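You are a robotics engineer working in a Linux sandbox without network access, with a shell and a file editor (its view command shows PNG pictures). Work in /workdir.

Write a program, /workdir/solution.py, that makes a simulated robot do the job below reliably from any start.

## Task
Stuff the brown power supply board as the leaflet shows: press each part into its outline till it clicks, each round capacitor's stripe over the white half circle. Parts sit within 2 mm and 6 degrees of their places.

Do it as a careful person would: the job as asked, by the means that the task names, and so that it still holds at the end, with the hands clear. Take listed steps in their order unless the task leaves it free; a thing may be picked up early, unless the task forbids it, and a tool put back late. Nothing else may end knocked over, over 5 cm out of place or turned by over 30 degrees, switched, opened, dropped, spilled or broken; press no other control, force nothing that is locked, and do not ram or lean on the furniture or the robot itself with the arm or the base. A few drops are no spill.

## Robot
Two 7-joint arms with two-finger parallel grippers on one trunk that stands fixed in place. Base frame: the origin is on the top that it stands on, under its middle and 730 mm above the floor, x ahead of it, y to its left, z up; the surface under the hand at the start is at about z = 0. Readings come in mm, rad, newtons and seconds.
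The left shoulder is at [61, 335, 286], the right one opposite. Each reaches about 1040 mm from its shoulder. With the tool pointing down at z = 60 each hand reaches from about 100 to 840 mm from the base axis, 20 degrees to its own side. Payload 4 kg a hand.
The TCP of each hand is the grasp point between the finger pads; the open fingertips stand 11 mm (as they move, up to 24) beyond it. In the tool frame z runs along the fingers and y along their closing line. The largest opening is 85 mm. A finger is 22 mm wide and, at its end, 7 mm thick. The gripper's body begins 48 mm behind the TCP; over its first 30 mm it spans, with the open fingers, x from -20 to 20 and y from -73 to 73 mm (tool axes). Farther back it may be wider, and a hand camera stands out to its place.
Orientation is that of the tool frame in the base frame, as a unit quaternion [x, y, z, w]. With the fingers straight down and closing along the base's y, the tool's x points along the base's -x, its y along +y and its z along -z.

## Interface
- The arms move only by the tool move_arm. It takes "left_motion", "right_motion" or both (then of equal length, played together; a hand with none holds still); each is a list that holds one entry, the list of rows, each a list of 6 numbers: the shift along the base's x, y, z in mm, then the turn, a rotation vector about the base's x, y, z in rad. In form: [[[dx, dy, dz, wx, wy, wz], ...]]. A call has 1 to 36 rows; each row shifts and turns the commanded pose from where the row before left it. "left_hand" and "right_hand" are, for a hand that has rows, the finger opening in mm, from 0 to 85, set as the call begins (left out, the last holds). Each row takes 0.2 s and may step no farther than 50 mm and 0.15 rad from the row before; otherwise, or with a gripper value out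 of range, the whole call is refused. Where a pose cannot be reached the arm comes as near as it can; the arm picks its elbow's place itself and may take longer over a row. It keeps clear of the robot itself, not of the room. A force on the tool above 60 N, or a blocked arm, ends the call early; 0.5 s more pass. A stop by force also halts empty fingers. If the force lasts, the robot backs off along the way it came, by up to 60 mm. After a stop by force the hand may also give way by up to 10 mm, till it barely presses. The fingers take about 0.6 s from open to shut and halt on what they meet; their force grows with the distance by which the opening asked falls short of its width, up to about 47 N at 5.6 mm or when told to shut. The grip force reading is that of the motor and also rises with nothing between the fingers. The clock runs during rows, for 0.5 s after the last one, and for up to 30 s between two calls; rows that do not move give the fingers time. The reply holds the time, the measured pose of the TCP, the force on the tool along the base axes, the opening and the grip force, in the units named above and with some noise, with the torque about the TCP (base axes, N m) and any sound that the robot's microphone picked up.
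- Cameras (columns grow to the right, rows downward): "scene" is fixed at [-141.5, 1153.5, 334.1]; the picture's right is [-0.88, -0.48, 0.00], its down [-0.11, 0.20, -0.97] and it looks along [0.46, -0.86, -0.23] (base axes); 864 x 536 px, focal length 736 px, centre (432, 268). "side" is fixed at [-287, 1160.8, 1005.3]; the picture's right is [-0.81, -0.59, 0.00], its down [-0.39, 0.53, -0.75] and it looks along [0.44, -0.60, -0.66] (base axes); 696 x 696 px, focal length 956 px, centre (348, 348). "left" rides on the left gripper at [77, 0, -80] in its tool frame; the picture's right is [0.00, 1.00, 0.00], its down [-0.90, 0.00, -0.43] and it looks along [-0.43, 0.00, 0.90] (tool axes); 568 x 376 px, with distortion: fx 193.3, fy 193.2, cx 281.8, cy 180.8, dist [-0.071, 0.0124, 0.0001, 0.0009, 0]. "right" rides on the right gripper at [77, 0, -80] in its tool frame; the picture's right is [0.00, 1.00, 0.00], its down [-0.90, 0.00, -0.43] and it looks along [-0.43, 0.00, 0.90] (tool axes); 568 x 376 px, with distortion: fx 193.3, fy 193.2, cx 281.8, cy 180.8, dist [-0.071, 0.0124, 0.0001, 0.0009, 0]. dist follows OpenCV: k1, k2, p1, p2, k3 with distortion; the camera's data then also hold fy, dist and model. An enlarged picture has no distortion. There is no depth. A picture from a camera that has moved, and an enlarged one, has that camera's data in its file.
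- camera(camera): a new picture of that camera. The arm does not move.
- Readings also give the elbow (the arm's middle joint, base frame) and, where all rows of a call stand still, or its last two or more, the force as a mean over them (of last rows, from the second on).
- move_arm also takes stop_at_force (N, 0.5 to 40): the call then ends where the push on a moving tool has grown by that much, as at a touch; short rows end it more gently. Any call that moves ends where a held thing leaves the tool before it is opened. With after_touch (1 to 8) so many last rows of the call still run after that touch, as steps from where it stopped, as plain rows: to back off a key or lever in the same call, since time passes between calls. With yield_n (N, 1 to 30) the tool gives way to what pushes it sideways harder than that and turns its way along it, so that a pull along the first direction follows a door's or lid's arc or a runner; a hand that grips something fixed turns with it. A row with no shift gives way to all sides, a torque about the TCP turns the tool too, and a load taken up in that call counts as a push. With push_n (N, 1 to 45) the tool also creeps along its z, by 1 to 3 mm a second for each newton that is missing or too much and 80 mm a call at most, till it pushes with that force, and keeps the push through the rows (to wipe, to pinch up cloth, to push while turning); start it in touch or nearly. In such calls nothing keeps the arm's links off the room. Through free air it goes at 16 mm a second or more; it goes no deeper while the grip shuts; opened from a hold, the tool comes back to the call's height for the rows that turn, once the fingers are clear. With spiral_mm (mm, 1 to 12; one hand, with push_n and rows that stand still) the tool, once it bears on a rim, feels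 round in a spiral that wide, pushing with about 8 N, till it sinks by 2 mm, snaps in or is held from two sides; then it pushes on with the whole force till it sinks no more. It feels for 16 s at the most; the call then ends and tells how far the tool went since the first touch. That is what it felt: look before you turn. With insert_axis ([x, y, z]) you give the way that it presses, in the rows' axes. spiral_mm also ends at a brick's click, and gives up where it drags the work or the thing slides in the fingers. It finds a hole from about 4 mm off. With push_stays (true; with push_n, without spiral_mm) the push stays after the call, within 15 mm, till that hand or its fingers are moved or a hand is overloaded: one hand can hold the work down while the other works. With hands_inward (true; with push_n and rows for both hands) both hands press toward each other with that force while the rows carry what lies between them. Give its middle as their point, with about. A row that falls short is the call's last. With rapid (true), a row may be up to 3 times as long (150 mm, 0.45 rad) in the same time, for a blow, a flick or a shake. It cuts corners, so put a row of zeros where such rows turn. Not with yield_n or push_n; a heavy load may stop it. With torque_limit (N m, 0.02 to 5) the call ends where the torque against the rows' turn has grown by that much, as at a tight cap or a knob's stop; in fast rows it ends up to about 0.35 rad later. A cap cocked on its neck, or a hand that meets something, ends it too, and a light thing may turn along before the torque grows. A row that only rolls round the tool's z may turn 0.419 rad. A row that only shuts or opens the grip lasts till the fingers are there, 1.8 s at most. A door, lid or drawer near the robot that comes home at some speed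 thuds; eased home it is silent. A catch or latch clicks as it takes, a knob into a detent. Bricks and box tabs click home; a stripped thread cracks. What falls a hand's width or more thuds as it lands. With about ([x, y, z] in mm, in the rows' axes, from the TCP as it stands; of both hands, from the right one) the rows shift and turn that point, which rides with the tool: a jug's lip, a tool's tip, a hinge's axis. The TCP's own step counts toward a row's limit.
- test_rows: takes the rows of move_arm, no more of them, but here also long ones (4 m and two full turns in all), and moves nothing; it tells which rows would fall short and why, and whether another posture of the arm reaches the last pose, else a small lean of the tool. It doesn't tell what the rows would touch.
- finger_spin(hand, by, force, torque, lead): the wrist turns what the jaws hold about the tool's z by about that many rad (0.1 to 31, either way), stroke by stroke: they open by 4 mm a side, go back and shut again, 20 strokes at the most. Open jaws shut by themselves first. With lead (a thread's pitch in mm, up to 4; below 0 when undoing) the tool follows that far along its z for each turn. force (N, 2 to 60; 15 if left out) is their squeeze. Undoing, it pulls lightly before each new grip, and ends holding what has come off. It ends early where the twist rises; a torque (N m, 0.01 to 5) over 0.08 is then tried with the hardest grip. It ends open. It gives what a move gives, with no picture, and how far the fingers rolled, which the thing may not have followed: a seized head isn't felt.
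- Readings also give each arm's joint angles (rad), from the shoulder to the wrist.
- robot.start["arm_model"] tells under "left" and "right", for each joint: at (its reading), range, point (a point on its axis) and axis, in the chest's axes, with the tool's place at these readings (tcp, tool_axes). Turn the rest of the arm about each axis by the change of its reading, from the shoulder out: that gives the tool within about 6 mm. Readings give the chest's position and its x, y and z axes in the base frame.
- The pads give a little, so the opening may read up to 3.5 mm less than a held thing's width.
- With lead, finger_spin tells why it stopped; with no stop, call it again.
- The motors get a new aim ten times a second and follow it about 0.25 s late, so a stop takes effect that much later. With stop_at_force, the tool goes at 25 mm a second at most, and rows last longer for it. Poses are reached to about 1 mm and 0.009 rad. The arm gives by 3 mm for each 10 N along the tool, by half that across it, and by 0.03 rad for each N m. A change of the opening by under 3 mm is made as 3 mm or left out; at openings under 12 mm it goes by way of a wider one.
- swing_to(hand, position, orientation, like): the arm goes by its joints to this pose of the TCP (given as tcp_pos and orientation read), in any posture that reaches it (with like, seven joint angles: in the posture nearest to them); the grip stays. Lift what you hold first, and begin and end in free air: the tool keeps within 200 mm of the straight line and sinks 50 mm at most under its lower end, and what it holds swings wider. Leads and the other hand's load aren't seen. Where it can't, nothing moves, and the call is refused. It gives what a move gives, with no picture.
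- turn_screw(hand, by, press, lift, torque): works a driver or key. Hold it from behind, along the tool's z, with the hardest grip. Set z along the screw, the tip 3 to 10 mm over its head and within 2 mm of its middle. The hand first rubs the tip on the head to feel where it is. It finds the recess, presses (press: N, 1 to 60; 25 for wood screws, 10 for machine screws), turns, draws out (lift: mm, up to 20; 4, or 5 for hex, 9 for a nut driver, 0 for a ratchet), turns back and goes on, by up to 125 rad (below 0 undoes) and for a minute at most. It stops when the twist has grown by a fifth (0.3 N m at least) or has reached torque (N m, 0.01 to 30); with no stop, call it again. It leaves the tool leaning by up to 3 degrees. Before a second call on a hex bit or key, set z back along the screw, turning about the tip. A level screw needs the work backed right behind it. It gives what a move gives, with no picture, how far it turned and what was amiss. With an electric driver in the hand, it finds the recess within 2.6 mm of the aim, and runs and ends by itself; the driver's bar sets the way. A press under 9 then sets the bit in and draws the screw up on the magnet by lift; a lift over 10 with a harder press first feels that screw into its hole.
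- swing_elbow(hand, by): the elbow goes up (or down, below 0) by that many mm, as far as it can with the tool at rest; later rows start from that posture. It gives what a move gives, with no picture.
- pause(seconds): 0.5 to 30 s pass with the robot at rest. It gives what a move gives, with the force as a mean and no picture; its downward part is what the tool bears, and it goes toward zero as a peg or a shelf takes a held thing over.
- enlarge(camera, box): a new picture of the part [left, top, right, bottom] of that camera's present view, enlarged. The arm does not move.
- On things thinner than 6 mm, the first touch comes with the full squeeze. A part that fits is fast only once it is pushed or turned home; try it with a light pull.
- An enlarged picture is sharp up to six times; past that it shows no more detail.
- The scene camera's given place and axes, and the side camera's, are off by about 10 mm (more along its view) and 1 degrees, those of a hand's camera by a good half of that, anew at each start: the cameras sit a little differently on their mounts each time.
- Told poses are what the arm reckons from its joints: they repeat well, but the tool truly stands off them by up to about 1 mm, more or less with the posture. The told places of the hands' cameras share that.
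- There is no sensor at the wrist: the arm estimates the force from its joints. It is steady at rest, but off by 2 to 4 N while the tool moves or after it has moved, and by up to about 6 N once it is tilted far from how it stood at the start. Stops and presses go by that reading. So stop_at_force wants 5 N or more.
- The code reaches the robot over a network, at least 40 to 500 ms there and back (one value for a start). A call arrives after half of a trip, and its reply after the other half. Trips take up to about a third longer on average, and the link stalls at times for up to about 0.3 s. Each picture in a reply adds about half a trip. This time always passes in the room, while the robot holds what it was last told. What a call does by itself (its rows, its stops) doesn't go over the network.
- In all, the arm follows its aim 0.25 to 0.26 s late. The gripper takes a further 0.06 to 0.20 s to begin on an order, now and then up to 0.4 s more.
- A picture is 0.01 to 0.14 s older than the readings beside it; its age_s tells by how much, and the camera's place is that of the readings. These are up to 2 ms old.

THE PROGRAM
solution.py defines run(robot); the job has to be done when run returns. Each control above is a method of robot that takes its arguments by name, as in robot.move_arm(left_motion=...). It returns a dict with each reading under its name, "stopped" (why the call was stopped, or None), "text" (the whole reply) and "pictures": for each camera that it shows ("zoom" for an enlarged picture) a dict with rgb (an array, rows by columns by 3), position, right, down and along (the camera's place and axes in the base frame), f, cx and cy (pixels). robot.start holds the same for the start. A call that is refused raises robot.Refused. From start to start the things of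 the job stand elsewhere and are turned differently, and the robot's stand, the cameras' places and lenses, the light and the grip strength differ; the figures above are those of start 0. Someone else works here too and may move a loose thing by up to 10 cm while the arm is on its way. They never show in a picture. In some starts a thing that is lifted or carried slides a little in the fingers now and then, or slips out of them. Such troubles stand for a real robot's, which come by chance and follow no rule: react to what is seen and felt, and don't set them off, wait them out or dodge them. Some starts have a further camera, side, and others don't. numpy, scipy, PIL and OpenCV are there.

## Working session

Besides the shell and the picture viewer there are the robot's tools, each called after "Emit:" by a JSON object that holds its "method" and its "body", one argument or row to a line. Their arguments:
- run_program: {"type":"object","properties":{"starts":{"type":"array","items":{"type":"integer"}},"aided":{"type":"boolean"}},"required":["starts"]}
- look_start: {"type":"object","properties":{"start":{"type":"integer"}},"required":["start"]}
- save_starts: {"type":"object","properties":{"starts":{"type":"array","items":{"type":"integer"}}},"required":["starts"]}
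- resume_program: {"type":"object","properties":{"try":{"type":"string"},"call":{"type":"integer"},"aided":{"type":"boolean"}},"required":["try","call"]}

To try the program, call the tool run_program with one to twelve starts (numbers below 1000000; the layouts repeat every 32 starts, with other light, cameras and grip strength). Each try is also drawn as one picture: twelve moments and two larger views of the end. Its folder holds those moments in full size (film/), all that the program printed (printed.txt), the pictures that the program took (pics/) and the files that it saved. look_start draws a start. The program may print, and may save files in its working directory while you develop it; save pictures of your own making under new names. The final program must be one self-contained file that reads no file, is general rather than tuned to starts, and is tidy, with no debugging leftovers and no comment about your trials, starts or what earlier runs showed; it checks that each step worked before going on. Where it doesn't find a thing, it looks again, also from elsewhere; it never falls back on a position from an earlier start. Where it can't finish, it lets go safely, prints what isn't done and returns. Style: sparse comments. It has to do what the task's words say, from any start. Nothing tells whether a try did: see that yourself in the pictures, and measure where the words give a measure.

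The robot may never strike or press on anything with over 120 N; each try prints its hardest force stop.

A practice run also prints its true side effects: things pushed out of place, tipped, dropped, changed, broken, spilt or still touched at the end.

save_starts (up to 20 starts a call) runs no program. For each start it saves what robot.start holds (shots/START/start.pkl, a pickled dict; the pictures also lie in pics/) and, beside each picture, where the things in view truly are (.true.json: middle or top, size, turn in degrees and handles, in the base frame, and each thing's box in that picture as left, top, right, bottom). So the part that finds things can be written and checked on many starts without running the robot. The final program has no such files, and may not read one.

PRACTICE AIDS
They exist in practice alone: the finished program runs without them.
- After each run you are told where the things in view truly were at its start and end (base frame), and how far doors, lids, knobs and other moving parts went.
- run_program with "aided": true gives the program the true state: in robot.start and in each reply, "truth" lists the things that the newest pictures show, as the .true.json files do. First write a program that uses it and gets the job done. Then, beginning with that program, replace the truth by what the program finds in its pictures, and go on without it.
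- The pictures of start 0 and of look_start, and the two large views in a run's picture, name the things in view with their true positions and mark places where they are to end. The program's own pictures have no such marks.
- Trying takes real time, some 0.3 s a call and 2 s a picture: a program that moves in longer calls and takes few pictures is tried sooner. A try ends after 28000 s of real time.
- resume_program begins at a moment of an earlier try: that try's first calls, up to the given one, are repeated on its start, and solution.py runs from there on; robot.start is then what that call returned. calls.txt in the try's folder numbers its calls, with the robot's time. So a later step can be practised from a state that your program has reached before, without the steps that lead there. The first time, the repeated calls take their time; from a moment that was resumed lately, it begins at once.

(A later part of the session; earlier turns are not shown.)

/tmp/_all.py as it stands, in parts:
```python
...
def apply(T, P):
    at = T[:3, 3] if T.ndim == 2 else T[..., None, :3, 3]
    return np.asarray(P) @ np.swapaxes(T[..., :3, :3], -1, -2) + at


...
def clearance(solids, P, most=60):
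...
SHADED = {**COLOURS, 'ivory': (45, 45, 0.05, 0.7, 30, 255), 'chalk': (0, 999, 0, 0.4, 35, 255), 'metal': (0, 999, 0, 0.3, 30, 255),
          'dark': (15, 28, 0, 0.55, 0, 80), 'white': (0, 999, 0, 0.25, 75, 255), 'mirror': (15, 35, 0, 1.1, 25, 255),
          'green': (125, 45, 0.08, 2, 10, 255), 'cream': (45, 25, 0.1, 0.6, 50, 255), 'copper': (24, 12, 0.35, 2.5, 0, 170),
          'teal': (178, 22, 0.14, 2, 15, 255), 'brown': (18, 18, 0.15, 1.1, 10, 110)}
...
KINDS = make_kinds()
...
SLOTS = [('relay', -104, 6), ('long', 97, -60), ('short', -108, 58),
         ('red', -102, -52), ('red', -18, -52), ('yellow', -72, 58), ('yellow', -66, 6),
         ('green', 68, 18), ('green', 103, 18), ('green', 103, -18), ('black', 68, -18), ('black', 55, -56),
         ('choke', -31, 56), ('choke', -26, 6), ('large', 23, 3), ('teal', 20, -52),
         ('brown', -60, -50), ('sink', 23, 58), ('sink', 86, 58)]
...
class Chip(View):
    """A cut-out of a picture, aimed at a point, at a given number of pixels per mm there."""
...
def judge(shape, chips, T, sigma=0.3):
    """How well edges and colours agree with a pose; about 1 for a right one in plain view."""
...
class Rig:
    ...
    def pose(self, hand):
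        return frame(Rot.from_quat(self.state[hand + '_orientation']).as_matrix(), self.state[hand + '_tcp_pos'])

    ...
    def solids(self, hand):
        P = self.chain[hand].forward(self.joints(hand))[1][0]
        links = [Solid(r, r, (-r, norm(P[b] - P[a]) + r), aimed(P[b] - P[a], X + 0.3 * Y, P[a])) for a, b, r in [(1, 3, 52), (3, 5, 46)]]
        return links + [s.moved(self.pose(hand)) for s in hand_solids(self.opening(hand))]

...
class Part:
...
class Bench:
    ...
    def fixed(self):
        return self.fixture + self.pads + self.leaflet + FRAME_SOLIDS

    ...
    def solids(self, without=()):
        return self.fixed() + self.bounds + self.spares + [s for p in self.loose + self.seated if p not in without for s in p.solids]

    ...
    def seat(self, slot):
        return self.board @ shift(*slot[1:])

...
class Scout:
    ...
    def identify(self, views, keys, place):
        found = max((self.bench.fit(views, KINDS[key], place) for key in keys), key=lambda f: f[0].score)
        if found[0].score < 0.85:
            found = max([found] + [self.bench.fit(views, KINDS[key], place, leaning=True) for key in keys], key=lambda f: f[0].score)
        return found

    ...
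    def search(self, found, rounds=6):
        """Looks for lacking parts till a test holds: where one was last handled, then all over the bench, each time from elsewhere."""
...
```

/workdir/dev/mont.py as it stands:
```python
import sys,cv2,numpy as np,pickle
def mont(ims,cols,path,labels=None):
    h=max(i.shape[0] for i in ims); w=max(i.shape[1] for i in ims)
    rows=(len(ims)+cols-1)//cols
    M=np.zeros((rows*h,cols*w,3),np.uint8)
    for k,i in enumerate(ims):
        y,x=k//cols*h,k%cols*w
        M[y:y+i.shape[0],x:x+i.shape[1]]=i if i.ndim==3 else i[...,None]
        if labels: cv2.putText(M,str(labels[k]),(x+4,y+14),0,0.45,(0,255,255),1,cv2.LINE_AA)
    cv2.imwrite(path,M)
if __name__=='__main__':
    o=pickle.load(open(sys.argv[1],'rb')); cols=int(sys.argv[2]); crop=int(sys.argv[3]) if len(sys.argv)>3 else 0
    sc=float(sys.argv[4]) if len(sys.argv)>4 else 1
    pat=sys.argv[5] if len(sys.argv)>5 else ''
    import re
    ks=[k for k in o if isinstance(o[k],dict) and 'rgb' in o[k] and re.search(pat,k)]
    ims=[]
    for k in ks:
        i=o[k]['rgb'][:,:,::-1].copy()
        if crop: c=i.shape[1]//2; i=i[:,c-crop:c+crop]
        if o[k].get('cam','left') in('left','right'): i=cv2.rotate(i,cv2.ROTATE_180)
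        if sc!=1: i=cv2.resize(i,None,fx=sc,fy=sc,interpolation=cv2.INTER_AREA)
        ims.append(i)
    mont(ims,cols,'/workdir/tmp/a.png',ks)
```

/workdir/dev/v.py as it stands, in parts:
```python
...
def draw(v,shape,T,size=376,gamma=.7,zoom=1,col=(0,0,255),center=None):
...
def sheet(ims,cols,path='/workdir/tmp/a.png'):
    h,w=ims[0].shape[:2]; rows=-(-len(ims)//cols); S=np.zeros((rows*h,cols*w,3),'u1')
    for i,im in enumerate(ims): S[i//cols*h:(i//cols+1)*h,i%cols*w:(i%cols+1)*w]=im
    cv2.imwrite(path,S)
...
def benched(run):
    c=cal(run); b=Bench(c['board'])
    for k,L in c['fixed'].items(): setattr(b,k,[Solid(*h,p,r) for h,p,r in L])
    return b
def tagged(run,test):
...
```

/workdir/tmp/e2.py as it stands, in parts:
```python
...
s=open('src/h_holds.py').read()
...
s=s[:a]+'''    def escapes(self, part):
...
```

```bash
cd /workdir && cat src/c_parts.py src/c_zfit.py
```

```text
# The parts. Each stands on the origin of its own frame as it does on the board, pins down, stripe toward -y.

PIN, STRIPE = 4.0, 38
# Per colour: hue in degrees and its tolerance, range of saturation, range of brightness.
COLOURS = {
    'red': (4, 7, 0.5, 2.5, 20, 255), 'yellow': (52, 6, 0.55, 3, 40, 255), 'blue': (225, 19, 0.35, 2.5, 25, 255),
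    'green': (142, 14, 0.25, 2, 20, 255), 'teal': (181, 12, 0.28, 2, 25, 255), 'copper': (27, 8, 0.6, 2.5, 0, 120),
    'brown': (22, 9, 0.25, 0.8, 10, 100), 'cream': (51, 12, 0.14, 0.33, 55, 255), 'white': (0, 999, 0, 0.13, 85, 255),
    'dark': (0, 999, 0, 0.16, 0, 75), 'metal': (0, 999, 0, 0.12, 45, 255), 'pink': (350, 14, 0.17, 0.5, 60, 255),
    'ivory': (48, 16, 0.12, 0.38, 55, 255), 'chalk': (0, 999, 0, 0.15, 85, 255), 'mirror': (15, 28, 0, 0.8, 45, 255),
    'any': (0, 999, 0, 9, 0, 255)}
# In the shade of the fingers, pale and glossy things take on the tint of what is around.
SHADED = {**COLOURS, 'ivory': (45, 45, 0.05, 0.7, 30, 255), 'chalk': (0, 999, 0, 0.4, 35, 255), 'metal': (0, 999, 0, 0.3, 30, 255),
          'dark': (15, 28, 0, 0.55, 0, 80), 'white': (0, 999, 0, 0.25, 75, 255), 'mirror': (15, 35, 0, 1.1, 25, 255),
          'green': (125, 45, 0.08, 2, 10, 255), 'cream': (45, 25, 0.1, 0.6, 50, 255), 'copper': (24, 12, 0.35, 2.5, 0, 170),
          'teal': (178, 22, 0.14, 2, 15, 255), 'brown': (18, 18, 0.15, 1.1, 10, 110)}
NAMES = list(COLOURS)
CUBE = frame(Rot.create_group('O').as_matrix().round())


def spans(*ranges):
    return [(-r, r) if np.isscalar(r) else r for r in ranges]


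def thinned(points, weights, count):
    return points[np.searchsorted(np.cumsum(weights), (np.arange(count) + 0.5) * weights.sum() / count)]


def box(x, y, z, radius=0):
    corners = grid(*[(low + radius, high - radius) for low, high in spans(x, y, z)])
    if not radius:
        return corners
    ball = unit(grid(*[(0, 1, 2)] * 3)[1:])
    ball = np.unique(ball.round(6), axis=0)
    return np.vstack([c + radius * ball * s for c, s in zip(corners, grid(*[(-1, 1)] * 3))])


def lathe(profile, angles=np.arange(0, 360, 15), at=(0, 0)):
    a = np.radians(angles)
    return np.vstack([np.c_[at[0] + r * np.sin(a), at[1] - r * np.cos(a), np.full(len(a), z)] for r, z in profile])


def bevelled(x, y, z, bevel):
    return np.vstack([box(x, y, (z[0], z[1] - bevel)), box(x - bevel, y, z)])


class Piece:
    """A convex piece of one colour, with points on its faces and along its edges."""

    def __init__(self, colour, corners, weight=1.0):
        self.colour, self.corners = NAMES.index(colour), corners
        hull = ConvexHull(corners)
        self.planes = np.unique(hull.equations.round(4) + 0.0, axis=0)
        normals, triangles = hull.equations[:, :3], corners[hull.simplices]
        area = norm(np.cross(*(triangles[:, 1:] - triangles[:, :1]).transpose(1, 0, 2)), axis=1) / 2
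        count = int(np.clip(area.sum() / 3, 12, 500))
        picks = np.searchsorted(np.cumsum(area), (np.arange(count) + 0.5) * area.sum() / count)
        P = (triangles[picks] * RANDOM.dirichlet([1, 1, 1], count)[..., None]).sum(1)
        self.faces = np.c_[P, normals[picks], np.tile([area.sum() / count, self.colour], (count, 1))]
        i, k = np.nonzero(hull.neighbors > np.arange(len(area))[:, None])
        j = hull.neighbors[i, k]
        i, j, k = (v[(normals[i] * normals[j]).sum(1) < 0.9999] for v in (i, j, k))
        a, b = triangles[i, (k + 1) % 3], triangles[i, (k + 2) % 3]
        length = norm(b - a, axis=1)
        counts = np.where(length > 0.3, np.ceil(length / max(1.3 / weight, length.max() / 40)), 0).astype(int)
        e = np.repeat(np.arange(len(a)), counts)
        share = np.concatenate([(np.arange(n) + 0.5) / n for n in counts])
        self.edges = np.c_[a[e] + share[:, None] * (b - a)[e], unit(b - a)[e], normals[i][e], normals[j][e],
                           weight * length[e] / counts[e], np.full(len(e), self.colour)]

    def depth(self, P):
        return -(P @ self.planes[:, :3].T + self.planes[:, 3]).max(-1)

    def span(self, P, way, skin=0):
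        """Where lines through some points enter and leave the piece."""
        room, rate = -(P @ self.planes[:, :3].T + self.planes[:, 3] + skin), self.planes[:, :3] @ way + 1e-7
        return (room[:, rate < 0] / rate[rate < 0]).max(1), (room[:, rate > 0] / rate[rate > 0]).min(1)

    def hides(self, P, toward):
        enter, leave = self.span(P, toward, 0.12)
        return leave > np.maximum(enter, 0.05)


class Shape:
    """A rigid thing made of convex pieces."""

    def __init__(self, pieces):
        self.pieces, self.aspects, self.sketches = [Piece(*p) for p in pieces], {}, {}
        faces, edges = (np.vstack([getattr(p, key) for p in self.pieces]) for key in ('faces', 'edges'))
        buried = [np.max([p.depth(P[:, :3]) for p in self.pieces], 0) > 0.1 for P in (faces, edges)]
        self.faces, edges = faces[~buried[0]], edges[~buried[1]]
        angle = np.radians(np.arange(15, 360, 30))[:, None, None]
        ring = edges[:, :3] + 0.25 * (np.cos(angle) * edges[:, 6:9] + np.sin(angle) * np.cross(edges[:, 3:6], edges[:, 6:9]))
        filled = np.any([(p.depth(ring) > 0) & (edges[:, 13] == p.colour) for p in self.pieces], 0).sum(0)
        sharp = (edges[:, 6:9] * edges[:, 9:12]).sum(1) < 0.75
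        self.edges = edges[~(sharp & (filled == 6)) & (filled < 11)]
        corners = np.vstack([p.corners for p in self.pieces])
        self.hull = corners[ConvexHull(corners).vertices]
        self.middle = (corners.min(0) * [1, 1, 0] + corners.max(0)) / 2
        self.reach = norm(self.hull - self.middle, axis=1).max()

    def aspect(self, toward, fineness):
        """What shows from a direction: face points (place, area, colour) and edge points (place, way, outward, length, colour)."""
        key = tuple(np.round(unit(toward) * fineness))
        if key not in self.aspects:
            if len(self.aspects) > 150:
                self.aspects.clear()
            d, faces, edges = unit(key), self.faces, self.edges
            faces = faces[faces[:, 3:6] @ d > 0.15]
            one, two = edges[:, 6:9] @ d, edges[:, 9:12] @ d
            rim, sharp = one * two <= 0, (edges[:, 6:9] * edges[:, 9:12]).sum(1) < 0.75
            length = edges[:, 12] * norm(np.cross(edges[:, 3:6], d), axis=1) * np.where(rim, 1, 0.5)
            edges = np.c_[edges[:, :6], edges[:, 6:9] + edges[:, 9:12], length, edges[:, 13]]
            edges = edges[(rim | sharp) & (np.maximum(one, two) > 0) & (np.abs(edges[:, 3:6] @ d) < 0.9)]
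            faces = np.c_[faces[:, :3], faces[:, 6] * (faces[:, 3:6] @ d), faces[:, 7]]
            P = np.vstack([faces[:, :3], edges[:, :3]])
            shown = ~np.any([p.hides(P, d) for p in self.pieces], 0)
            self.aspects[key] = faces[shown[:len(faces)]].astype('f4'), edges[shown[len(faces):]].astype('f4')
        return self.aspects[key]

    def sketch(self, towards):
        """A few evenly spread points of the aspects from many directions."""
        keys, index = np.unique(np.round(unit(towards) * 3), axis=0, return_inverse=True)
        for key in set(map(tuple, keys)) - set(self.sketches):
            faces, edges = self.aspect(key, 3)
            self.sketches[key] = thinned(faces, faces[:, 3], 30), thinned(edges, edges[:, 9], 50)
        return (np.array([self.sketches[tuple(key)][i] for key in keys])[index] for i in (0, 1))


def header(colour, x):
    return [(colour, box(x, 5, (0, 2.2))), (colour, box(x - 0.5, 4.5, (2.2, 2.8)), 0.01), (colour, box(x, 5, (2.8, 12))),
            ('any', box(x - 0.9, 4.1, (12, 12.15)), 0.5)]


def can(colour, stripe, r, height):
    lip, disc, vent, top = r + 0.15, 0.72 * r, 0.58 * r, (height + 0.25, height + 0.3)
    band = [(lip, 0.7), (lip, height - 0.7), (lip - 0.7, height + 0.1), (disc, height + 0.1)]
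    return [(colour, lathe([(r - 0.7, 0), (r, 0.7), (r, height - 0.7), (r - 0.7, height)])),
            (stripe, lathe(band, np.linspace(-1, 1, 5) * (STRIPE + 18 / r))), ('metal', lathe([(disc, height), (disc, top[0])]), 0.6),
            ('any', box(vent, 0.25, top), 1.2), ('any', box(0.25, vent, top), 1.2)]


def transformer(tape, base, core, band, coil, flange, label, bevel, radius):
    top = core[2][1]
    return [('dark', box(*base)), ('dark', bevelled(core[0] - 0.15, core[1], (core[2][0], top - 0.15), bevel)),
            (tape, bevelled(core[0], band, core[2], bevel)), (tape, box(*coil, radius)), ('dark', box(*flange)),
            ('white', box(label, band, (top, top + 0.15)))]


def choke():
    def drum(r, x0, x1):
        return lathe([(r, x0), (r, x1)])[:, [2, 1, 0]] + 12 * Z
    return [('dark', box(11, 9, (0, 2.5))), ('dark', box(12.5, 3, (19.5, 23.5))),
            ('dark', box((9.4, 12.5), 3, (2.5, 19.5))), ('dark', box((-12.5, -9.4), 3, (2.5, 19.5))),
            ('copper', drum(8.6, -8.3, 8.3)), ('dark', drum(9, -0.6, 0.6)),
            ('dark', drum(9, 8.3, 9.4)), ('dark', drum(9, -9.4, -8.3))]


def heat_sink():
    fins = [('mirror', box((a, a + 1.4), (2, 9), (0, 32)), 0.5) for a in np.linspace(-20, 18.6, 8)]
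    screw = ('any', box(3, (-6, -1.5), (15, 21)), 0.01)
    return [('mirror', box(20, (-1.5, 2), (0, 32))), ('dark', box(5, (-6, -1.5), (3, 15))), screw] + fins


class Kind(Shape):
    """A kind of part, with the score of a usual right fit, the block that it fills and the ways that it can rest."""

    def __init__(self, name, usual, pins, pieces):
        weight = 1.6 + len(pieces) / 4
        legs = [('any', lathe([(0.5, 0), (0.5, 0.8 - PIN), (0.2, -PIN)], np.arange(0, 360, 30), p), weight) for p in pins]
        super().__init__(pieces + legs)
        self.name, self.usual, self.pins, self.round = name, usual, np.array(pins, float), 'round' in name
        body = np.vstack([p[1] for p in pieces])
        self.low, self.high = body.min(0), body.max(0)
        self.size = self.high - self.low
        self.block = Solid(*zip(self.low, self.high), radius=self.size[0] / 2 * self.round)
        self.solids = [self.block, Solid(*zip(self.pins.min(0) - 0.5, self.pins.max(0) + 0.5), (-PIN, 0))]
        self.keyed = self.round or sorted(map(tuple, self.pins)) != sorted(map(tuple, -self.pins))
        if self.round:
            rolls = [90, -90, 0, 180, 45, -45, 135, -135]
        else:
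            rolls = [0, 180, 90, -90] if self.keyed else [0, 90]
        rests = np.array([turn(X, 90) @ turn(Z, r) for r in rolls] + [turn(X, 180)] + [np.eye(4)] * (len(pins) > 2))
        self.rests = np.array([self.rested(T, (0, 0, 0)) for T in rests])
        # Poses that look much the same.
        twins = [T for T in CUBE if np.abs(np.abs(T[:3, :3]) @ self.size / self.size - 1).max() < 0.25]
        if self.round:
            twins = [T @ turn(Z, a) for T in (np.eye(4), turn(X, 180)) for a in range(0, 360, 30)]
        self.twins = shift(*self.middle) @ np.array(twins) @ shift(*-self.middle)

    def differ(self, A, B):
        """Whether two poses differ in more than what the part's symmetry allows."""
        a, b = (apply(T, np.c_[self.pins, np.zeros(len(self.pins))]) for T in (A, B))
        return norm(a - b if self.keyed else np.minimum(abs(a - b), abs(a - b[::-1])), axis=1).max() > 2.5

    def rested(self, T, place):
        """A pose turned like T with the middle over a place and the lowest point on it."""
        return shift(*(place - np.r_[apply(T, self.middle)[:2], apply(T, self.hull)[:, 2].min()])) @ T


def make_kinds():
    return {
        'relay': Kind('blue relay', 0.58, [(-7, 0), (6, 6), (6, -6)], [('blue', box(9.38, 7.88, (0.1, 15.9)))]),
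        'long': Kind('long cream header', 0.72, [(12, 0), (-12, 0)], header('ivory', 15)),
        'short': Kind('short white header', 0.6, [(4, 0), (-4, 0)], header('chalk', 7)),
        'red': Kind('red dipped capacitor', 0.66, [(8.75, 0), (-8.75, 0)], [('red', box(11.4, 5.7, (0.2, 19.5), 3.8))]),
        'yellow': Kind('yellow block capacitor', 0.65, [(11.25, 0), (-11.25, 0)], [('yellow', box(13, 6, (0, 20)))]),
        'green': Kind('green round capacitor', 0.51, [(0, 3.75), (0, -3.75)], can('green', 'cream', 8, 26)),
        'black': Kind('black round capacitor', 0.58, [(0, 2.5), (0, -2.5)], can('dark', 'white', 6.25, 20)),
        'choke': Kind('copper line choke', 0.55, grid((6.5, -6.5), (5, -5)), choke()),
        'large': Kind('large yellow transformer', 0.38, [(7, 13), (-7, 13), (12, -13), (-12, -13)],
                      transformer('yellow', (15, 16, (0, 2.5)), (17.7, 5.5, (4.2, 30)), 4, (11.5, 14, (5, 22.3)),
                                  (12, 14.5, (22.3, 22.9)), (-11, 4), 1, 1.5)),
        'teal': Kind('small teal transformer', 0.46, [(0, 7.5), (7, -7.5), (-7, -7.5)],
                     transformer('teal', (9, 10, (0, 3)), (10.5, 3.75, (4.2, 20)), 2.6, (7, 8.5, (4.5, 14)),
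                                 (7.3, 9, (14, 14.6)), (-7.5, 2.5), 0.7, 2.5)),
        'brown': Kind('big brown round capacitor', 0.46, [(0, 5), (0, -5)], can('brown', 'white', 12.5, 40)),
        'sink': Kind('finned heat sink', 0.7, [(17, 0), (-17, 0), (0, -4)], heat_sink())}


KINDS = make_kinds()
# The leaflet's steps in their order: kind and place on the board.
SLOTS = [('relay', -104, 6), ('long', 97, -60), ('short', -108, 58),
         ('red', -102, -52), ('red', -18, -52), ('yellow', -72, 58), ('yellow', -66, 6),
         ('green', 68, 18), ('green', 103, 18), ('green', 103, -18), ('black', 68, -18), ('black', 55, -56),
         ('choke', -31, 56), ('choke', -26, 6), ('large', 23, 3), ('teal', 20, -52),
         ('brown', -60, -50), ('sink', 23, 58), ('sink', 86, 58)]
HOLES = np.array([(x + a, y + b, 0) for key, x, y in SLOTS for a, b in KINDS[key].pins])
NEEDED = {key: sum(slot[0] == key for slot in SLOTS) for key in KINDS}
for _k, _v in KINDS.items(): _v.label = _k


# Fitting shapes to pictures

def hues(rgb, white):
    r, g, b = np.log(rgb / white + 8, dtype='f4').transpose(2, 0, 1)
    u, v = r - (g + b) / 2, 0.866 * (g - b)
    return np.degrees(np.arctan2(v, u)), np.hypot(u, v), rgb.mean(2, dtype='f4')


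def likeness(colour, hue, saturation, brightness):
    mean, spread, low, high, dim, bright = colour
    miss = (np.maximum(np.abs((hue - mean + 180) % 360 - 180) - spread, 0) / 10) ** 2
    if not low:
        miss = np.minimum(miss, (np.maximum(saturation - 0.25, 0) / 0.04) ** 2)
    miss += (np.maximum(np.maximum(low - saturation, saturation - high), 0) / (0.04 + 0.2 * low)) ** 2
    miss += (np.maximum(np.maximum(dim - brightness, brightness - bright), 0) / 22) ** 2
    return np.exp(-miss)


def sample(image, uv, nearest=False):
    flat = uv.reshape(-1, uv.shape[-2], 2).astype('f4')
    out = cv2.remap(image, flat, None, cv2.INTER_NEAREST if nearest else cv2.INTER_LINEAR)
    return out.reshape(uv.shape[:-1] + image.shape[2:])


class Chip(View):
    """A cut-out of a picture, aimed at a point, at a given number of pixels per mm there."""

    def __init__(self, view, target, reach, scale, solids=(), palette=COLOURS):
        eye = view.pose[:3, 3]
        far = norm(target - eye)
        self.scale = min(scale, 1.3 * view.f / far)
        half = int(reach * self.scale)
        super().__init__(None, self.scale * far, (half, half), aimed(target - eye, view.pose[:3, 1], eye))
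        self.told, self.slack, self.palette = self.pose, view.slack, palette
        steps = np.arange(-half, half + 1) / self.f
        rays = grid(steps, steps, [1])[:, [1, 0, 2]].reshape(len(steps), -1, 3) @ self.pose[:3, :3].T
        uv = view.pixels(eye + rays).astype('f4')
        blur = 0.4 * view.f / self.f
        rgb = view.rgb.astype('f4')
        self.rgb = cv2.remap(cv2.GaussianBlur(rgb, (0, 0), blur) if blur > 0.45 else rgb, uv, None, cv2.INTER_LINEAR,
                             borderMode=cv2.BORDER_REPLICATE)
        few = np.linspace(0, 2 * half, 90).round().astype(int)
        depth, sight, rays = np.full((90, 90), 1e4), np.linspace(eye, target, 12), rays[few][:, few]
        for solid in view.solids + list(solids):
            if solid.distance(sight).min() < 1.5 * reach:
                depth = np.minimum(depth, solid.entry(eye, rays))
        self.depth = cv2.erode(cv2.resize(depth.astype('f4'), uv.shape[:2], interpolation=cv2.INTER_NEAREST_EXACT), np.ones((5, 5)))
        self.depth[((uv < 3) | (uv > np.array(view.rgb.shape[1::-1]) - 4)).any(2)] = 0
        self.hues = hues(cv2.GaussianBlur(self.rgb, (0, 0), 0.8), view.white)
        self.colours, self.known = np.zeros((len(NAMES),) + self.depth.shape, 'f4'), set()
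        log = cv2.GaussianBlur(np.log(self.rgb + 20), (0, 0), 0.7)
        gx, gy = (cv2.Sobel(log, -1, a, b, scale=1 / 8) for a, b in ((1, 0), (0, 1)))
        xx, yy, xy = ((a * b).mean(2) for a, b in ((gx, gx), (gy, gy), (gx, gy)))
        self.faint = max(0.018 ** 2, 6 * np.median((xx + yy)[self.depth > 0]) if self.depth.any() else 0)
        self.tensor = np.dstack([xx + yy, xx - yy, 2 * xy])

    def colour(self, index, uv):
        for i in set(np.unique(index)) - self.known:
            self.colours[i] = likeness(self.palette[NAMES[i]], *self.hues)
            self.known.add(i)
        uv = np.clip(uv + 0.5, 0, len(self.depth) - 1).astype(int)
        return self.colours[index, uv[..., 1], uv[..., 0]]

    def shows(self, P, uv):
        return sample(self.depth, uv, nearest=True) > (P - self.pose[:3, 3]) @ self.pose[:3, 2] - 2

    def aspect(self, shape, T, fineness):
        return shape.aspect((self.pose[:3, 3] - apply(T, shape.middle)) @ T[:3, :3], fineness)

    def contours(self, shape, T, sigma):
        """Looks for edges across the shape's own: their points, pixel normals, weights, evidence and offsets in mm."""
        edges = self.aspect(shape, T, 9 if sigma < 0.6 else 4)[1]
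        edges = edges[::1 + len(edges) // (500 if sigma < 0.6 else 160)]
        P = apply(T, edges[:, :3])
        uv, ahead, out = self.pixels(np.array([P, P + edges[:, 3:6] @ T[:3, :3].T, P + edges[:, 6:9] @ T[:3, :3].T]))
        n = unit((ahead - uv)[:, ::-1] * [1, -1])
        n *= np.where(((out - uv) * n).sum(1, keepdims=True) < 0, -1, 1)
        sigma = max(sigma, 0.8 / self.scale)
        steps = np.arange(-int(2.5 * sigma * self.scale + 1.5), int(2.5 * sigma * self.scale + 1.5) + 1)
        line = uv[:, None] + steps[:, None] * n[:, None]
        total, a, b = np.moveaxis(sample(self.tensor, line), 2, 0)
        across = np.sqrt(np.maximum(total + a * (n[:, :1] ** 2 - n[:, 1:] ** 2) + b * 2 * n[:, :1] * n[:, 1:], 0) / 2)
        strength = np.maximum(4 * across ** 2 - 3 * total, 0) / (total + self.faint)
        before, at, after = across[:, :-2], across[:, 1:-1], across[:, 2:]
        offset = (steps[1:-1] + vertex(before, at, after)) / self.scale
        inside = self.colour(edges[:, 10:].astype(int), line[:, 1:-1] - max(1.5, 0.5 * self.scale) * n[:, None])
        evidence = ((at >= before) & (at > after)) * strength[:, 1:-1] * (0.35 + 0.65 * inside)
        evidence *= np.exp(-offset ** 2 / (2 * sigma ** 2))
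        offset = (evidence ** 2 * offset).sum(1) / ((evidence ** 2).sum(1) + 1e-9)
        return P, n, edges[:, 9] / edges[:, 9].sum(), self.shows(P, uv), evidence.max(1), offset


def vertex(before, at, after):
    return np.clip(0.5 * (after - before) / np.maximum(2 * at - before - after, 1e-9), -1, 1)


def sweep(shape, chips, poses, shifts, blur):
    """Scores each pose under each shift roughly. Gives each pose with its best shift, and the score."""
    total = np.zeros((len(poses), len(shifts)))
    for chip in chips:
        chip.pose, size = chip.told, len(chip.depth)
        chip.colour(np.array([p.colour for p in shape.pieces]), np.zeros(2))
        lines = cv2.GaussianBlur(chip.tensor[..., 1:] / (chip.tensor[..., :1] + 2 * chip.faint), (0, 0), blur * chip.scale)
        lines = np.ascontiguousarray(np.moveaxis(lines, 2, 0)) * 2 * blur
        middle = apply(poses[0], shape.middle)
        moves = np.round(chip.pixels(middle + shifts) - chip.pixels(middle)).astype('i4')[:, None]
        for first in range(0, len(poses), 100):
            some = poses[first:first + 100]
            faces, edges = shape.sketch((chip.pose[:3, 3] - middle) @ some[:, :3, :3])
            P, n = apply(some, np.hstack([faces[..., :3], edges[..., :3]])), faces.shape[1]
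            uv = chip.pixels(P)
            a, b = unit(chip.pixels(apply(some, edges[..., :3] + edges[..., 3:6])) - uv[:, n:]).astype('f4').transpose(2, 0, 1)
            at = (np.round(uv) @ [1, size]).astype('i4')[:, None] + moves[..., 0] + size * moves[..., 1]
            shown = chip.depth.take(at, mode='clip') > ((P - chip.pose[:3, 3]) @ chip.pose[:3, 2] - 5).astype('f4')[:, None]
            colour = chip.colours.take(at[..., :n] + faces[:, None, :, 4].astype('i4') * size ** 2, mode='clip')
            cos, sin = (image.take(at[..., n:], mode='clip') * shown[..., n:] for image in lines)
            edge = cos @ (b * b - a * a)[..., None] - sin @ (2 * a * b)[..., None]
            total[first:first + 100] += ((colour - 0.5) * shown[..., :n]).mean(2) + edge[..., 0] / edges.shape[1]
    return frame(None, shifts[total.argmax(1)]) @ poses, total.max(1)


def distinct(shape, poses, scores, count, gap):
    """The best poses whose corners lie some way from those of any better one."""
    corners = apply(poses, shape.middle + shape.reach * np.eye(3))
    free, chosen = np.ones(len(poses), bool), []
    while free.any() and len(chosen) < count:
        chosen.append(np.argmax(np.where(free, scores, -np.inf)))
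        free &= norm(corners - corners[chosen[-1]], axis=2).max(1) > gap
    return poses[chosen]


def refine(shape, chips, T, sigmas, anchor=None, play=np.full(6, 50.0), axes=np.eye(3)):
    """Draws a pose to the edges in the pictures, and each camera by its slack.
    Play is how far it is expected to lie from an anchor, along and about some axes, in mm and degrees."""
    anchor, scale, count = T if anchor is None else anchor, np.r_[1, 1, 1, np.radians([5, 5, 5])], len(chips)
    spread = np.r_[play / np.r_[1, 1, 1, 5, 5, 5], np.repeat([c.slack for c in chips], 3)]
    for chip in chips:
        chip.pose = chip.told
    for sigma in sigmas:
        middle = apply(T, shape.middle)
        away = np.array([middle - apply(anchor, shape.middle), rotvec(T[:3, :3] @ anchor[:3, :3].T)]) @ axes
        away = np.r_[away.ravel() / scale, np.ravel([c.pose[:3, 3] - c.told[:3, 3] for c in chips])]
        stiffness = 0.005 * max(1, sigma / 0.3) ** 2 / spread ** 2
        H, g = np.diag(stiffness + 0.002 * sigma), -stiffness * away
        for i, chip in enumerate(chips):
            P, n, weight, shown, evidence, offset = chip.contours(shape, T, sigma)
            rays = unit(P - chip.pose[:3, 3])
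            n = n @ chip.pose[:3, :2].T
            n -= rays * (n * rays).sum(1, keepdims=True)
            J = np.c_[np.c_[n @ axes, np.cross(P - middle, n) @ axes] * scale, np.kron(np.arange(count) == i, -n)]
            weight = weight * shown * evidence
            H, g = H + (J.T * weight) @ J, g + J.T @ (weight * offset)
        step = np.linalg.solve(H, g)
        T = nudged(T, ((step[:6] * scale).reshape(2, 3) @ axes.T).ravel(), shape.middle)
        for chip, by in zip(chips, step[6:].reshape(-1, 3)):
            chip.pose = shift(*by) @ chip.pose
    return T


def judge(shape, chips, T, sigma=0.3):
    """How well edges and colours agree with a pose; about 1 for a right one in plain view."""
    rows = []
    for chip in chips:
        _, _, length, shown, evidence, _ = chip.contours(shape, T, sigma)
        faces = chip.aspect(shape, T, 9)[0]
        P = apply(T, faces[:, :3])
        uv = chip.pixels(P)
        area = faces[:, 3] / faces[:, 3].sum() * chip.shows(P, uv)
        rows.append([length * shown @ evidence, length @ shown, area @ chip.colour(faces[:, 4].astype(int), uv), area.sum()])
    edge, length, colour, area = np.mean(rows, 0)
    return (edge - 0.2 * length + 0.5 * (colour - 0.6 * area)) / shape.usual / max(length, 0.6) ** 0.7


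def read_top(chips, kind, T):
    """Turns a round capacitor's pose onto the cross of its vent, if a picture shows that.
    Also tells how plainly the stripe's ends show on the rim, up to about 1."""
    r, top = kind.high[0], T @ shift(z=kind.high[2])
    chip = min(chips, key=lambda c: c.pose[:3, 2] @ T[:3, 2])
    if chip.pose[:3, 2] @ T[:3, 2] > -0.35:
        return T, 0
    image = np.log(cv2.GaussianBlur(chip.rgb[..., 0], (0, 0), 0.7) + 8)

    def shade(tries, P):
        return sample(image, chip.pixels(apply(top @ frame(None, tries * [1, 1, 0]) @ turn(Z, tries[:, 2]), P)))

    cross = apply(turn(Z, [0, 90, 180, 270]), grid(np.linspace(0.14, 0.48, 4) * r, [-0.65, 0, 0.65], [0])).reshape(-1, 3)
    tries = grid(np.linspace(-1, 1, 9), np.linspace(-1, 1, 9), np.arange(-45, 45, 4))
    for step in (0.5, 0.2, 0.08, 0):
        lines = shade(tries, cross).reshape(len(tries), 4, -1, 3)
        arms = (np.minimum(lines[..., 0], lines[..., 2]) - lines[..., 1]).mean(2)
        best, depth = tries[arms.sum(1).argmax()], np.sort(arms[arms.sum(1).argmax()])[1]
        tries = best + step * grid(*[range(-2, 3)] * 3) * [0.25, 0.25, 4]
    if depth < 0.1:
        return T, 0
    rim = lathe([(share * r, -0.15) for share in (0.77, 0.82, 0.87)], grid([-STRIPE, STRIPE], [-9, -6, 6, 9]).sum(1))
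    ends = np.minimum(np.diff(shade(best[None], rim).reshape(3, 2, 2, 2).mean((0, 3)))[:, 0] * [1, -1], 0.5)
    return T @ turn(Z, best[2]), max(ends.min() + ends.mean(), 0)
```

```bash
cd /workdir && export OMP_NUM_THREADS=1 OPENBLAS_NUM_THREADS=1 && sed -n '/^118[0-7] /p' runs/036_start52/trace.txt | cut -c1-420; cat > dev/t52.py <<'E'
exec(open('/workdir/dev/v.py').read())
run='036_start52'
G=tagged(run,lambda d:d['n']>1170 and d['n']<1260)
print({k:[v.n for v in V] for k,V in G.items()})
b=benched(run)
b.seated=[Part(KINDS[s[0]],b.seat(s)) for s in SLOTS[:14]]
tags=[t for t in G if t.startswith('clue')][:3]
ims=[]
sc=Scout(None,b)
for t in tags:
    V=G[t]; place=np.array(t.split()[4:],float)
    f=sc.identify(V,['large'],place)
    p=f[0]
    print(t,[round(x.score,2) for x in f[:5]],p.middle,p.pose[:3,:3].round(2).tolist())
    fine=[Chip(v, p.middle, p.kind.reach + 12, 4.5, b.solids(), SHADED) for v in V]
    print('  judge',judge(p.kind,fine,p.pose),[round(judge(p.kind,[c],p.pose),2) for c in fine])
    skin=p.kind.faces[p.kind.faces[:,2]>0]
    print('  gap',clearance(b.fixed()+[b.table],apply(p.pose,skin[:,:3])).min())
    ims+=[draw(v,p.kind,p.pose,size=400,zoom=0.9) for v in V[:3]]
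sheet(ims,3)
E
python3 dev/t52.py
```

```text
1181 2495.3 move_arm right 4 [ -0.23   0.33 -42.57   0.     0.    -0.  ] {'stop_at_force': 14} [324.6, 286.1, 90.9] [-0.4, 1.5, 0.6] 29.2 None []
1182 2497.4 move_arm right 7 [ -0.43   0.13 -22.07   0.     0.    -0.  ] {'stop_at_force': 7} [323.9, 286.9, 69.0] [-1.8, 1.4, -0.3] 29.2 None []
1183 2509.8 move_arm right 2 [0. 0. 0. 0. 0. 0.] {'push_n': 4, 'spiral_mm': 3, 'insert_axis': [0, 0, -1]} [326.9, 281.8, 67.8] [1.5, 3.5, 1.9] 29.2 stopped in row 2 (right hand): it sank and bears again, or is held from two sides; the commanded pose is now the measured one ['the right tool went since the first touch: [2.5, -4.7, 3.3]']
1184 2511.7 move_arm right 5 [ 0.   0.  63.8  0.   0.   0. ] {} [327.2, 281.9, 132.1] [0.0, 1.3, 0.7] 0.0 stopped in row 5 (right hand): the held thing left the tool; the commanded pose is now the measured one []
1185 2515.2 swing_to right 1 [0 0 0 0 0 0] {} [330.2, 10.1, 180.1] [-0.4, 2.5, 0.1] 0.0 None []
1186 2518.2 swing_to right 1 [0 0 0 0 0 0] {} [311.3, 219.1, 318.5] [-1.2, -0.2, -0.4] 0.0 None []
1187 2519.5 pause left 1 [0 0 0 0 0 0] {'seconds': 0.5} [290.8, 543.3, 236.1] [-1.5, 0.3, 0.3] 33.7 None []
{'examine': [1176, 1177], 'load': [1180], 'search': [1188, 1189, 1190, 1191, 1215, 1216, 1217, 1218, 1223, 1224, 1225, 1226, 1229, 1230, 1231, 1232], 'clue 1 any 1.35 343.0 281.4 41.3': [1194, 1199, 1202], 'clue 2 yellow 0.50 338.3 277.0 41.3': [1206, 1209, 1212], 'clue 1 yellow 2.09 356.9 269.5 41.3': [1235, 1239, 1243], 'clue 2 yellow 1.18 337.9 269.8 41.3': [1248, 1253, 1256]}
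clue 1 any 1.35 343.0 281.4 41.3 [np.float64(0.52), np.float64(0.52), np.float64(0.31), np.float64(0.29), np.float64(0.03)] [348.81 268.51  48.03] [[0.0, 1.0, -0.0], [0.0, -0.0, -1.0], [-1.0, 0.0, -0.0]]
  judge 0.47678834269027676 [np.float64(0.73), np.float64(0.42), np.float64(0.28)]
  gap -0.021292556664731066
clue 2 yellow 0.50 338.3 277.0 41.3 [np.float64(0.59), np.float64(0.58), np.float64(0.58), np.float64(0.57), np.float64(0.45)] [348.86 268.1   47.74] [[-0.0, 1.0, -0.0], [-0.0, -0.0, -1.0], [-1.0, -0.0, 0.0]]
  judge 0.5629978902076284 [np.float64(0.47), np.float64(0.69), np.float64(0.53)]
  gap -0.31874506073638464
clue 1 yellow 2.09 356.9 269.5 41.3 [np.float64(0.54), np.float64(0.52), np.float64(0.5), np.float64(0.45), np.float64(0.41)] [349.04 267.98  47.94] [[0.01, 1.0, 0.01], [-0.0, 0.01, -1.0], [-1.0, 0.01, 0.0]]
  judge 0.4528036150395752 [np.float64(0.45), np.float64(0.5), np.float64(0.41)]
  gap -0.11265739016293175
```

View /workdir/tmp/a.png

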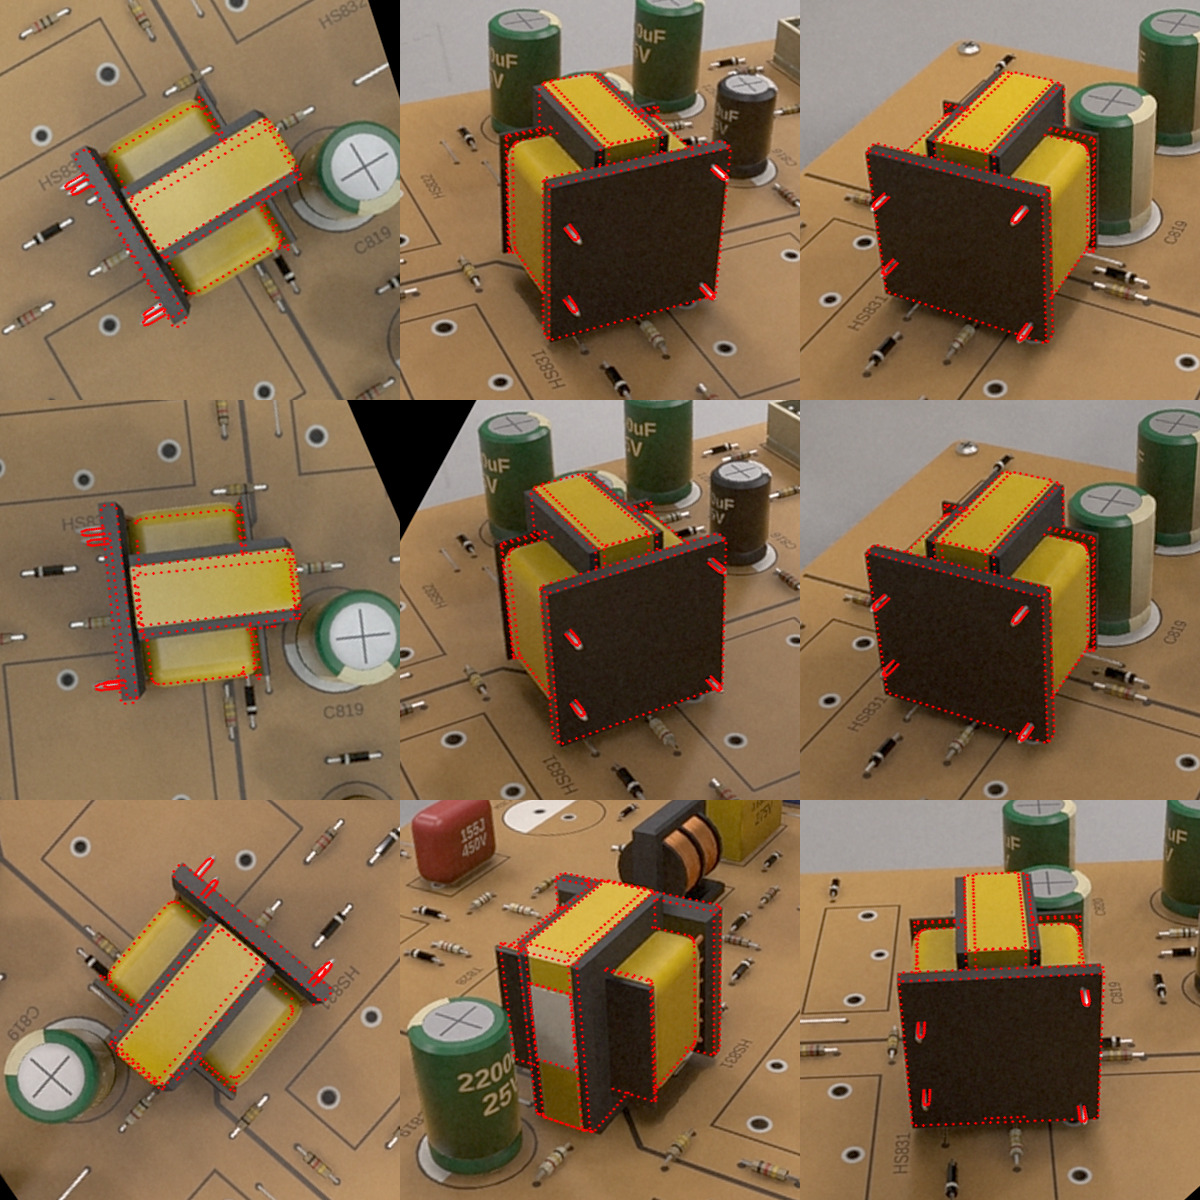

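```bash
cd /workdir && cat src/b_view.py; grep -n "slack" src/*.py | cut -c1-170; cat > dev/sp.py <<'E'
import glob,re,numpy as np
rows=[]
for f in sorted(glob.glob('runs/03[2-6]_*/log.txt')):
    kind=None
    for l in open(f):
        if l.startswith('=='): kind=l.split("'")[1]; hold=l[l.find('cost'):].strip()
        if l.startswith('spiral'):
            p=np.array(re.findall(r'\[([^\]]*)\]',l)[0].split(),float)
            m=re.search(r'touch: \[([^\]]*)\]',l)
            w=np.array(m.group(1).split(','),float) if m else np.full(3,np.nan)
            rows.append((f.split('/')[1],kind,p,w,'snap' in l,l.strip()[-60:],hold))
print(len(rows))
first=np.array([r[2][2]-r[3][2] for r in rows])
print('first touch height hist',np.histogram(first[~np.isnan(first)],np.arange(-2,8,0.5)))
for r in rows:
    if np.hypot(*r[2][:2])>1.8 or r[2][2]>2.5 or not r[3][2]<1.2: print(r[0],r[1],r[2],r[3],'first %.1f'%(r[2][2]-r[3][2]),r[4],r[5],r[6])
E
python3 dev/sp.py | cut -c1-250
```

```text
# Pictures

class View:
    """A picture with the lens and the pose of its camera; slack is how far that may be off."""
    slack = 0.5

    def __init__(self, rgb, f, centre, pose, distortion=None):
        self.rgb, self.f, self.centre, self.pose = rgb, f, np.array(centre), pose
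        self.k = (0, 0) if distortion is None else distortion[:2]

    def pixels(self, P):
        P = apply(inv(self.pose), P)
        xy = P[..., :2] / np.maximum(P[..., 2:], 1e-3)
        if self.k[0]:
            r2 = np.minimum((xy ** 2).sum(-1, keepdims=True), 6)
            xy = xy * (1 + self.k[0] * r2 + self.k[1] * r2 ** 2)
        return xy * self.f + self.centre

    def flat(self, plane, xs, ys):
        """The picture as it lies on a plane, rows along the plane's x, and which of it was seen."""
        uv = self.pixels(apply(plane, grid(xs, ys, [0]))).reshape(len(xs), len(ys), 2).astype('f4')
        seen = ((uv > 1) & (uv < np.array(self.rgb.shape[1::-1]) - 2)).all(2)
        return cv2.remap(self.rgb, uv, None, cv2.INTER_CUBIC), seen
src/b_view.py:6:    """A picture with the lens and the pose of its camera; slack is how far that may be off."""
src/b_view.py:7:    slack = 0.5
src/c_zfit.py:36:        self.told, self.slack, self.palette = self.pose, view.slack, palette
src/c_zfit.py:135:    """Draws a pose to the edges in the pictures, and each camera by its slack.
src/c_zfit.py:138:    spread = np.r_[play / np.r_[1, 1, 1, 5, 5, 5], np.repeat([c.slack for c in chips], 3)]
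src/d_rig.py:150:        slack = np.minimum(self.gaps(hand, ends, other) - 4, margin)
src/d_rig.py:155:            return (self.gaps(hand, Q, other) > np.minimum((slack + 40 * away).min(1), margin)).all()
src/d_rig.py:167:            nodes = nodes[(np.arange(len(nodes)) < 2) | (self.gaps(hand, nodes, other) > slack.min())]
src/i_job.py:56:        view.slack = 0.05
src/i_job.py:180:        own.slack = 1.2
src/i_job.py:182:            view.slack = 0.3
571
first touch height hist (array([  0,   0,   1,   5,  43, 126, 128,  30,  15,  27,  75,  57,  38,
        17,   6,   3,   0,   0,   0]), array([-2. , -1.5, -1. , -0.5,  0. ,  0.5,  1. ,  1.5,  2. ,  2.5,  3. ,
        3.5,  4. ,  4.5,  5. ,  5.5,  6. ,  6.5,  7. ,  7.5]))
034_start36 green [0.86 1.74 0.47] [ 1.2 -1.2 -2.5] first 3.0 False '] t hand): it sank and bears again, or is held from two sid cost 1.6 w 16.0 gap 4.5 [-0.16  0.99  0.  ] down [ 0. -0. -1.]
034_start38 sink [1.12 1.54 4.1 ] [ 2.  -1.7  3.1] first 1.0 False 54 4.1 ] [-1.6  2.3 -1.9] [' first touch: [2.0, -1.7, 3.1]'] cost 1.6 w 40.0 gap 4.5 [-1. -0.  0.] down [-0.26 -0.04 -0.97]
034_start39 yellow [-1.86 -0.07  0.01] [-0.6 -1.5 -3.2] first 3.2 False ]']  hand): it sank and bears again, or is held from two sid cost 1.1 w 12.0 gap 4.5 [-0. -1.  0.] down [-0.02  0.   -1.  ]
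034_start39 green [2.36 1.04 1.22] [ 0.8 -1.6  0.2] first 1.0 False ]']  hand): it sank and bears again, or is held from two sid cost 1.4 w 16.1 gap 4.5 [-0.02  1.    0.  ] down [-0. -0. -1.]
034_start39 large [-0.26  0.21  2.62] [ 0.5 -2.3 -0.5] first 3.1 False '] t hand): it sank and bears again, or is held from two sid cost 3.9 w 28.0 gap 4.5 [0. 1. 0.] down [-0.27  0.65 -0.71]
034_start41 brown [-0.43 -1.88  1.29] [-1.7  0.4  0. ] first 1.3 False 8  1.29] [-1.5  1.5  4.2] [' first touch: [-1.7, 0.4, 0.0]'] cost 1.3 w 25.1 gap 4.5 [ 0. -1. -0.] down [-0.  0. -1.]
034_start42 green [-1.83 -0.05  1.13] [-0.4  2.6  0.4] first 0.7 False ]']  hand): it sank and bears again, or is held from two sid cost 1.6 w 16.0 gap 4.5 [-0.25 -0.97  0.  ] down [ 0.  0. -1.]
034_start45 green [-2.21  0.11  0.01] [ 0.   1.6 -0.8] first 0.8 True it sank and bears again, or is held from two sid heard: snap cost 1.4 w 16.1 gap 4.5 [-0.01  1.    0.  ] down [ 0.  0. -1.]
034_start47 yellow [ 2.    0.09 -0.02] [-0.6  1.1 -3.3] first 3.3 False ]']  hand): it sank and bears again, or is held from two sid cost 1.2 w 26.0 gap 4.5 [1. 0. 0.] down [-0.03 -0.05 -1.  ]
034_start47 black [-1.95  0.27  0.71] [-0.1  2.1 -2.5] first 3.2 False ]']  hand): it sank and bears again, or is held from two sid cost 2.1 w 12.6 gap 4.5 [0.02 1.   0.  ] down [ 0. -0. -1.]
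035_start16 red [-2.42  0.4  -0.75] [ 0.2  0.9 -3.3] first 2.5 False '] t hand): it sank and bears again, or is held from two sid cost 2.4 w 22.8 gap 4.5 [1. 0. 0.] down [-0.02  0.02 -1.  ]
035_start16 green [1.94 0.89 1.52] [ 0.3 -1.7 -4.4] first 5.9 True it sank and bears again, or is held from two sid heard: snap cost 1.6 w 16.0 gap 4.5 [ 0.02 -1.   -0.  ] down [ 0.  0. -1.]
035_start16 black [-2.01 -0.23  0.22] [ 0.   2.4 -3.2] first 3.4 False '] t hand): it sank and bears again, or is held from two sid cost 2.0 w 12.6 gap 4.5 [0.05 1.   0.  ] down [-0. -0. -1.]
035_start16 brown [-0.21  0.39  3.76] [-0.4  0.8  0. ] first 3.8 False ]']  hand): it sank and bears again, or is held from two sid cost 1.2 w 25.1 gap 4.5 [-0.01  1.    0.  ] down [ 0.  0. -1.]
035_start16 sink [1.77 0.54 2.65] [ 0.1 -1.6 -3.1] first 5.8 False ]']  hand): it sank and bears again, or is held from two sid cost 1.4 w 40.0 gap 4.5 [-1.  0. -0.] down [ 0.01  0.01 -1.  ]
035_start17 yellow [0.02 0.52 2.54] [-0.7 -0.8  0.2] first 2.3 False '] t hand): it sank and bears again, or is held from two sid cost 1.2 w 26.0 gap 4.5 [-1.  0.  0.] down [-0.01  0.01 -1.  ]
035_start19 choke [-0.34  1.79  0.47] [0.7 0.1 0. ] first 0.5 False 9  0.47] [-1.5  3.7  3.8] ['e first touch: [0.7, 0.1, 0.0]'] cost 2.4 w 25.0 gap 4.5 [-1.  0.  0.] down [-0.02  0.01 -1.  ]
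035_start65 red [-1.08  1.48  3.57] [-1.9 -1.8 -0.6] first 4.2 False '] t hand): it sank and bears again, or is held from two sid cost 1.9 w 22.8 gap 4.5 [1. 0. 0.] down [ 0.01  0.03 -1.  ]
035_start65 teal [2.83 2.33 4.44] [ 2.7 -2.6  3.1] first 1.3 False 33 4.44] [ 0.3 -1.2  6.1] [' first touch: [2.7, -2.6, 3.1]'] cost 1.6 w 21.0 gap 4.5 [-1.  0.  0.] down [-0.06  0.02 -1.  ]
035_start66 green [0.77 1.7  2.19] [ 1.7 -2.1 -1. ] first 3.2 False '] t hand): it sank and bears again, or is held from two sid cost 1.4 w 16.0 gap 4.5 [-0.01 -1.   -0.  ] down [ 0. -0. -1.]
035_start66 green [-2.31 -0.35  0.46] [-0.6  2.7  0.3] first 0.2 False ]']  hand): it sank and bears again, or is held from two sid cost 1.4 w 16.1 gap 4.5 [-0.01  1.    0.  ] down [ 0. -0. -1.]
035_start66 brown [-2.95 -1.05  0.72] [-1.1  3.4 -3.1] first 3.8 False ]']  hand): it sank and bears again, or is held from two sid cost 1.8 w 25.1 gap 4.5 [-0.02 -1.    0.  ] down [-0. -0. -1.]
035_start66 sink [ 1.6  -0.89  1.32] [-0.4 -0.9 -3.1] first 4.4 False '] t hand): it sank and bears again, or is held from two sid cost 1.2 w 40.0 gap 4.5 [-1.  0.  0.] down [ 0.01  0.01 -1.  ]
035_start71 large [-4.65  1.7   4.84] [1.2 5.2 1.7] first 3.1 False    4.84] [-3.2  1.9  4.6] ['e first touch: [1.2, 5.2, 1.7]'] cost 0.6 w 29.0 gap 4.5 [0. 1. 0.] down [ 0. -0. -1.]
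036_start49 short [ 0.7  -1.94  1.12] [-2.  -0.7 -3.3] first 4.4 False ]']  hand): it sank and bears again, or is held from two sid cost 2.2 w 14.0 gap 4.5 [1. 0. 0.] down [ 0.01  0.   -1.  ]
036_start49 red [-1.99  0.35 -0.8 ] [-0.9 -1.5 -3.2] first 2.4 False '] t hand): it sank and bears again, or is held from two sid cost 1.9 w 22.8 gap 4.5 [-1.  0.  0.] down [-0.01 -0.01 -1.  ]
036_start49 black [-1.72 -0.62  1.96] [-0.3  2.4  0.2] first 1.8 False ]']  hand): it sank and bears again, or is held from two sid cost 1.9 w 12.6 gap 4.5 [-0.03  1.    0.  ] down [-0. -0. -1.]
036_start52 large [4.33 3.07 4.47] [ 2.5 -4.7  3.3] first 1.2 False '] t hand): it sank and bears again, or is held from two sid cost 0.6 w 29.0 gap 4.5 [0. 1. 0.] down [ 0.  0. -1.]
036_start70 green [-2.46  0.37  0.47] [1.1 2.9 0.1] first 0.4 False ]']  hand): it sank and bears again, or is held from two sid cost 1.4 w 16.1 gap 4.5 [ 0.02 -1.    0.  ] down [ 0.  0. -1.]
```

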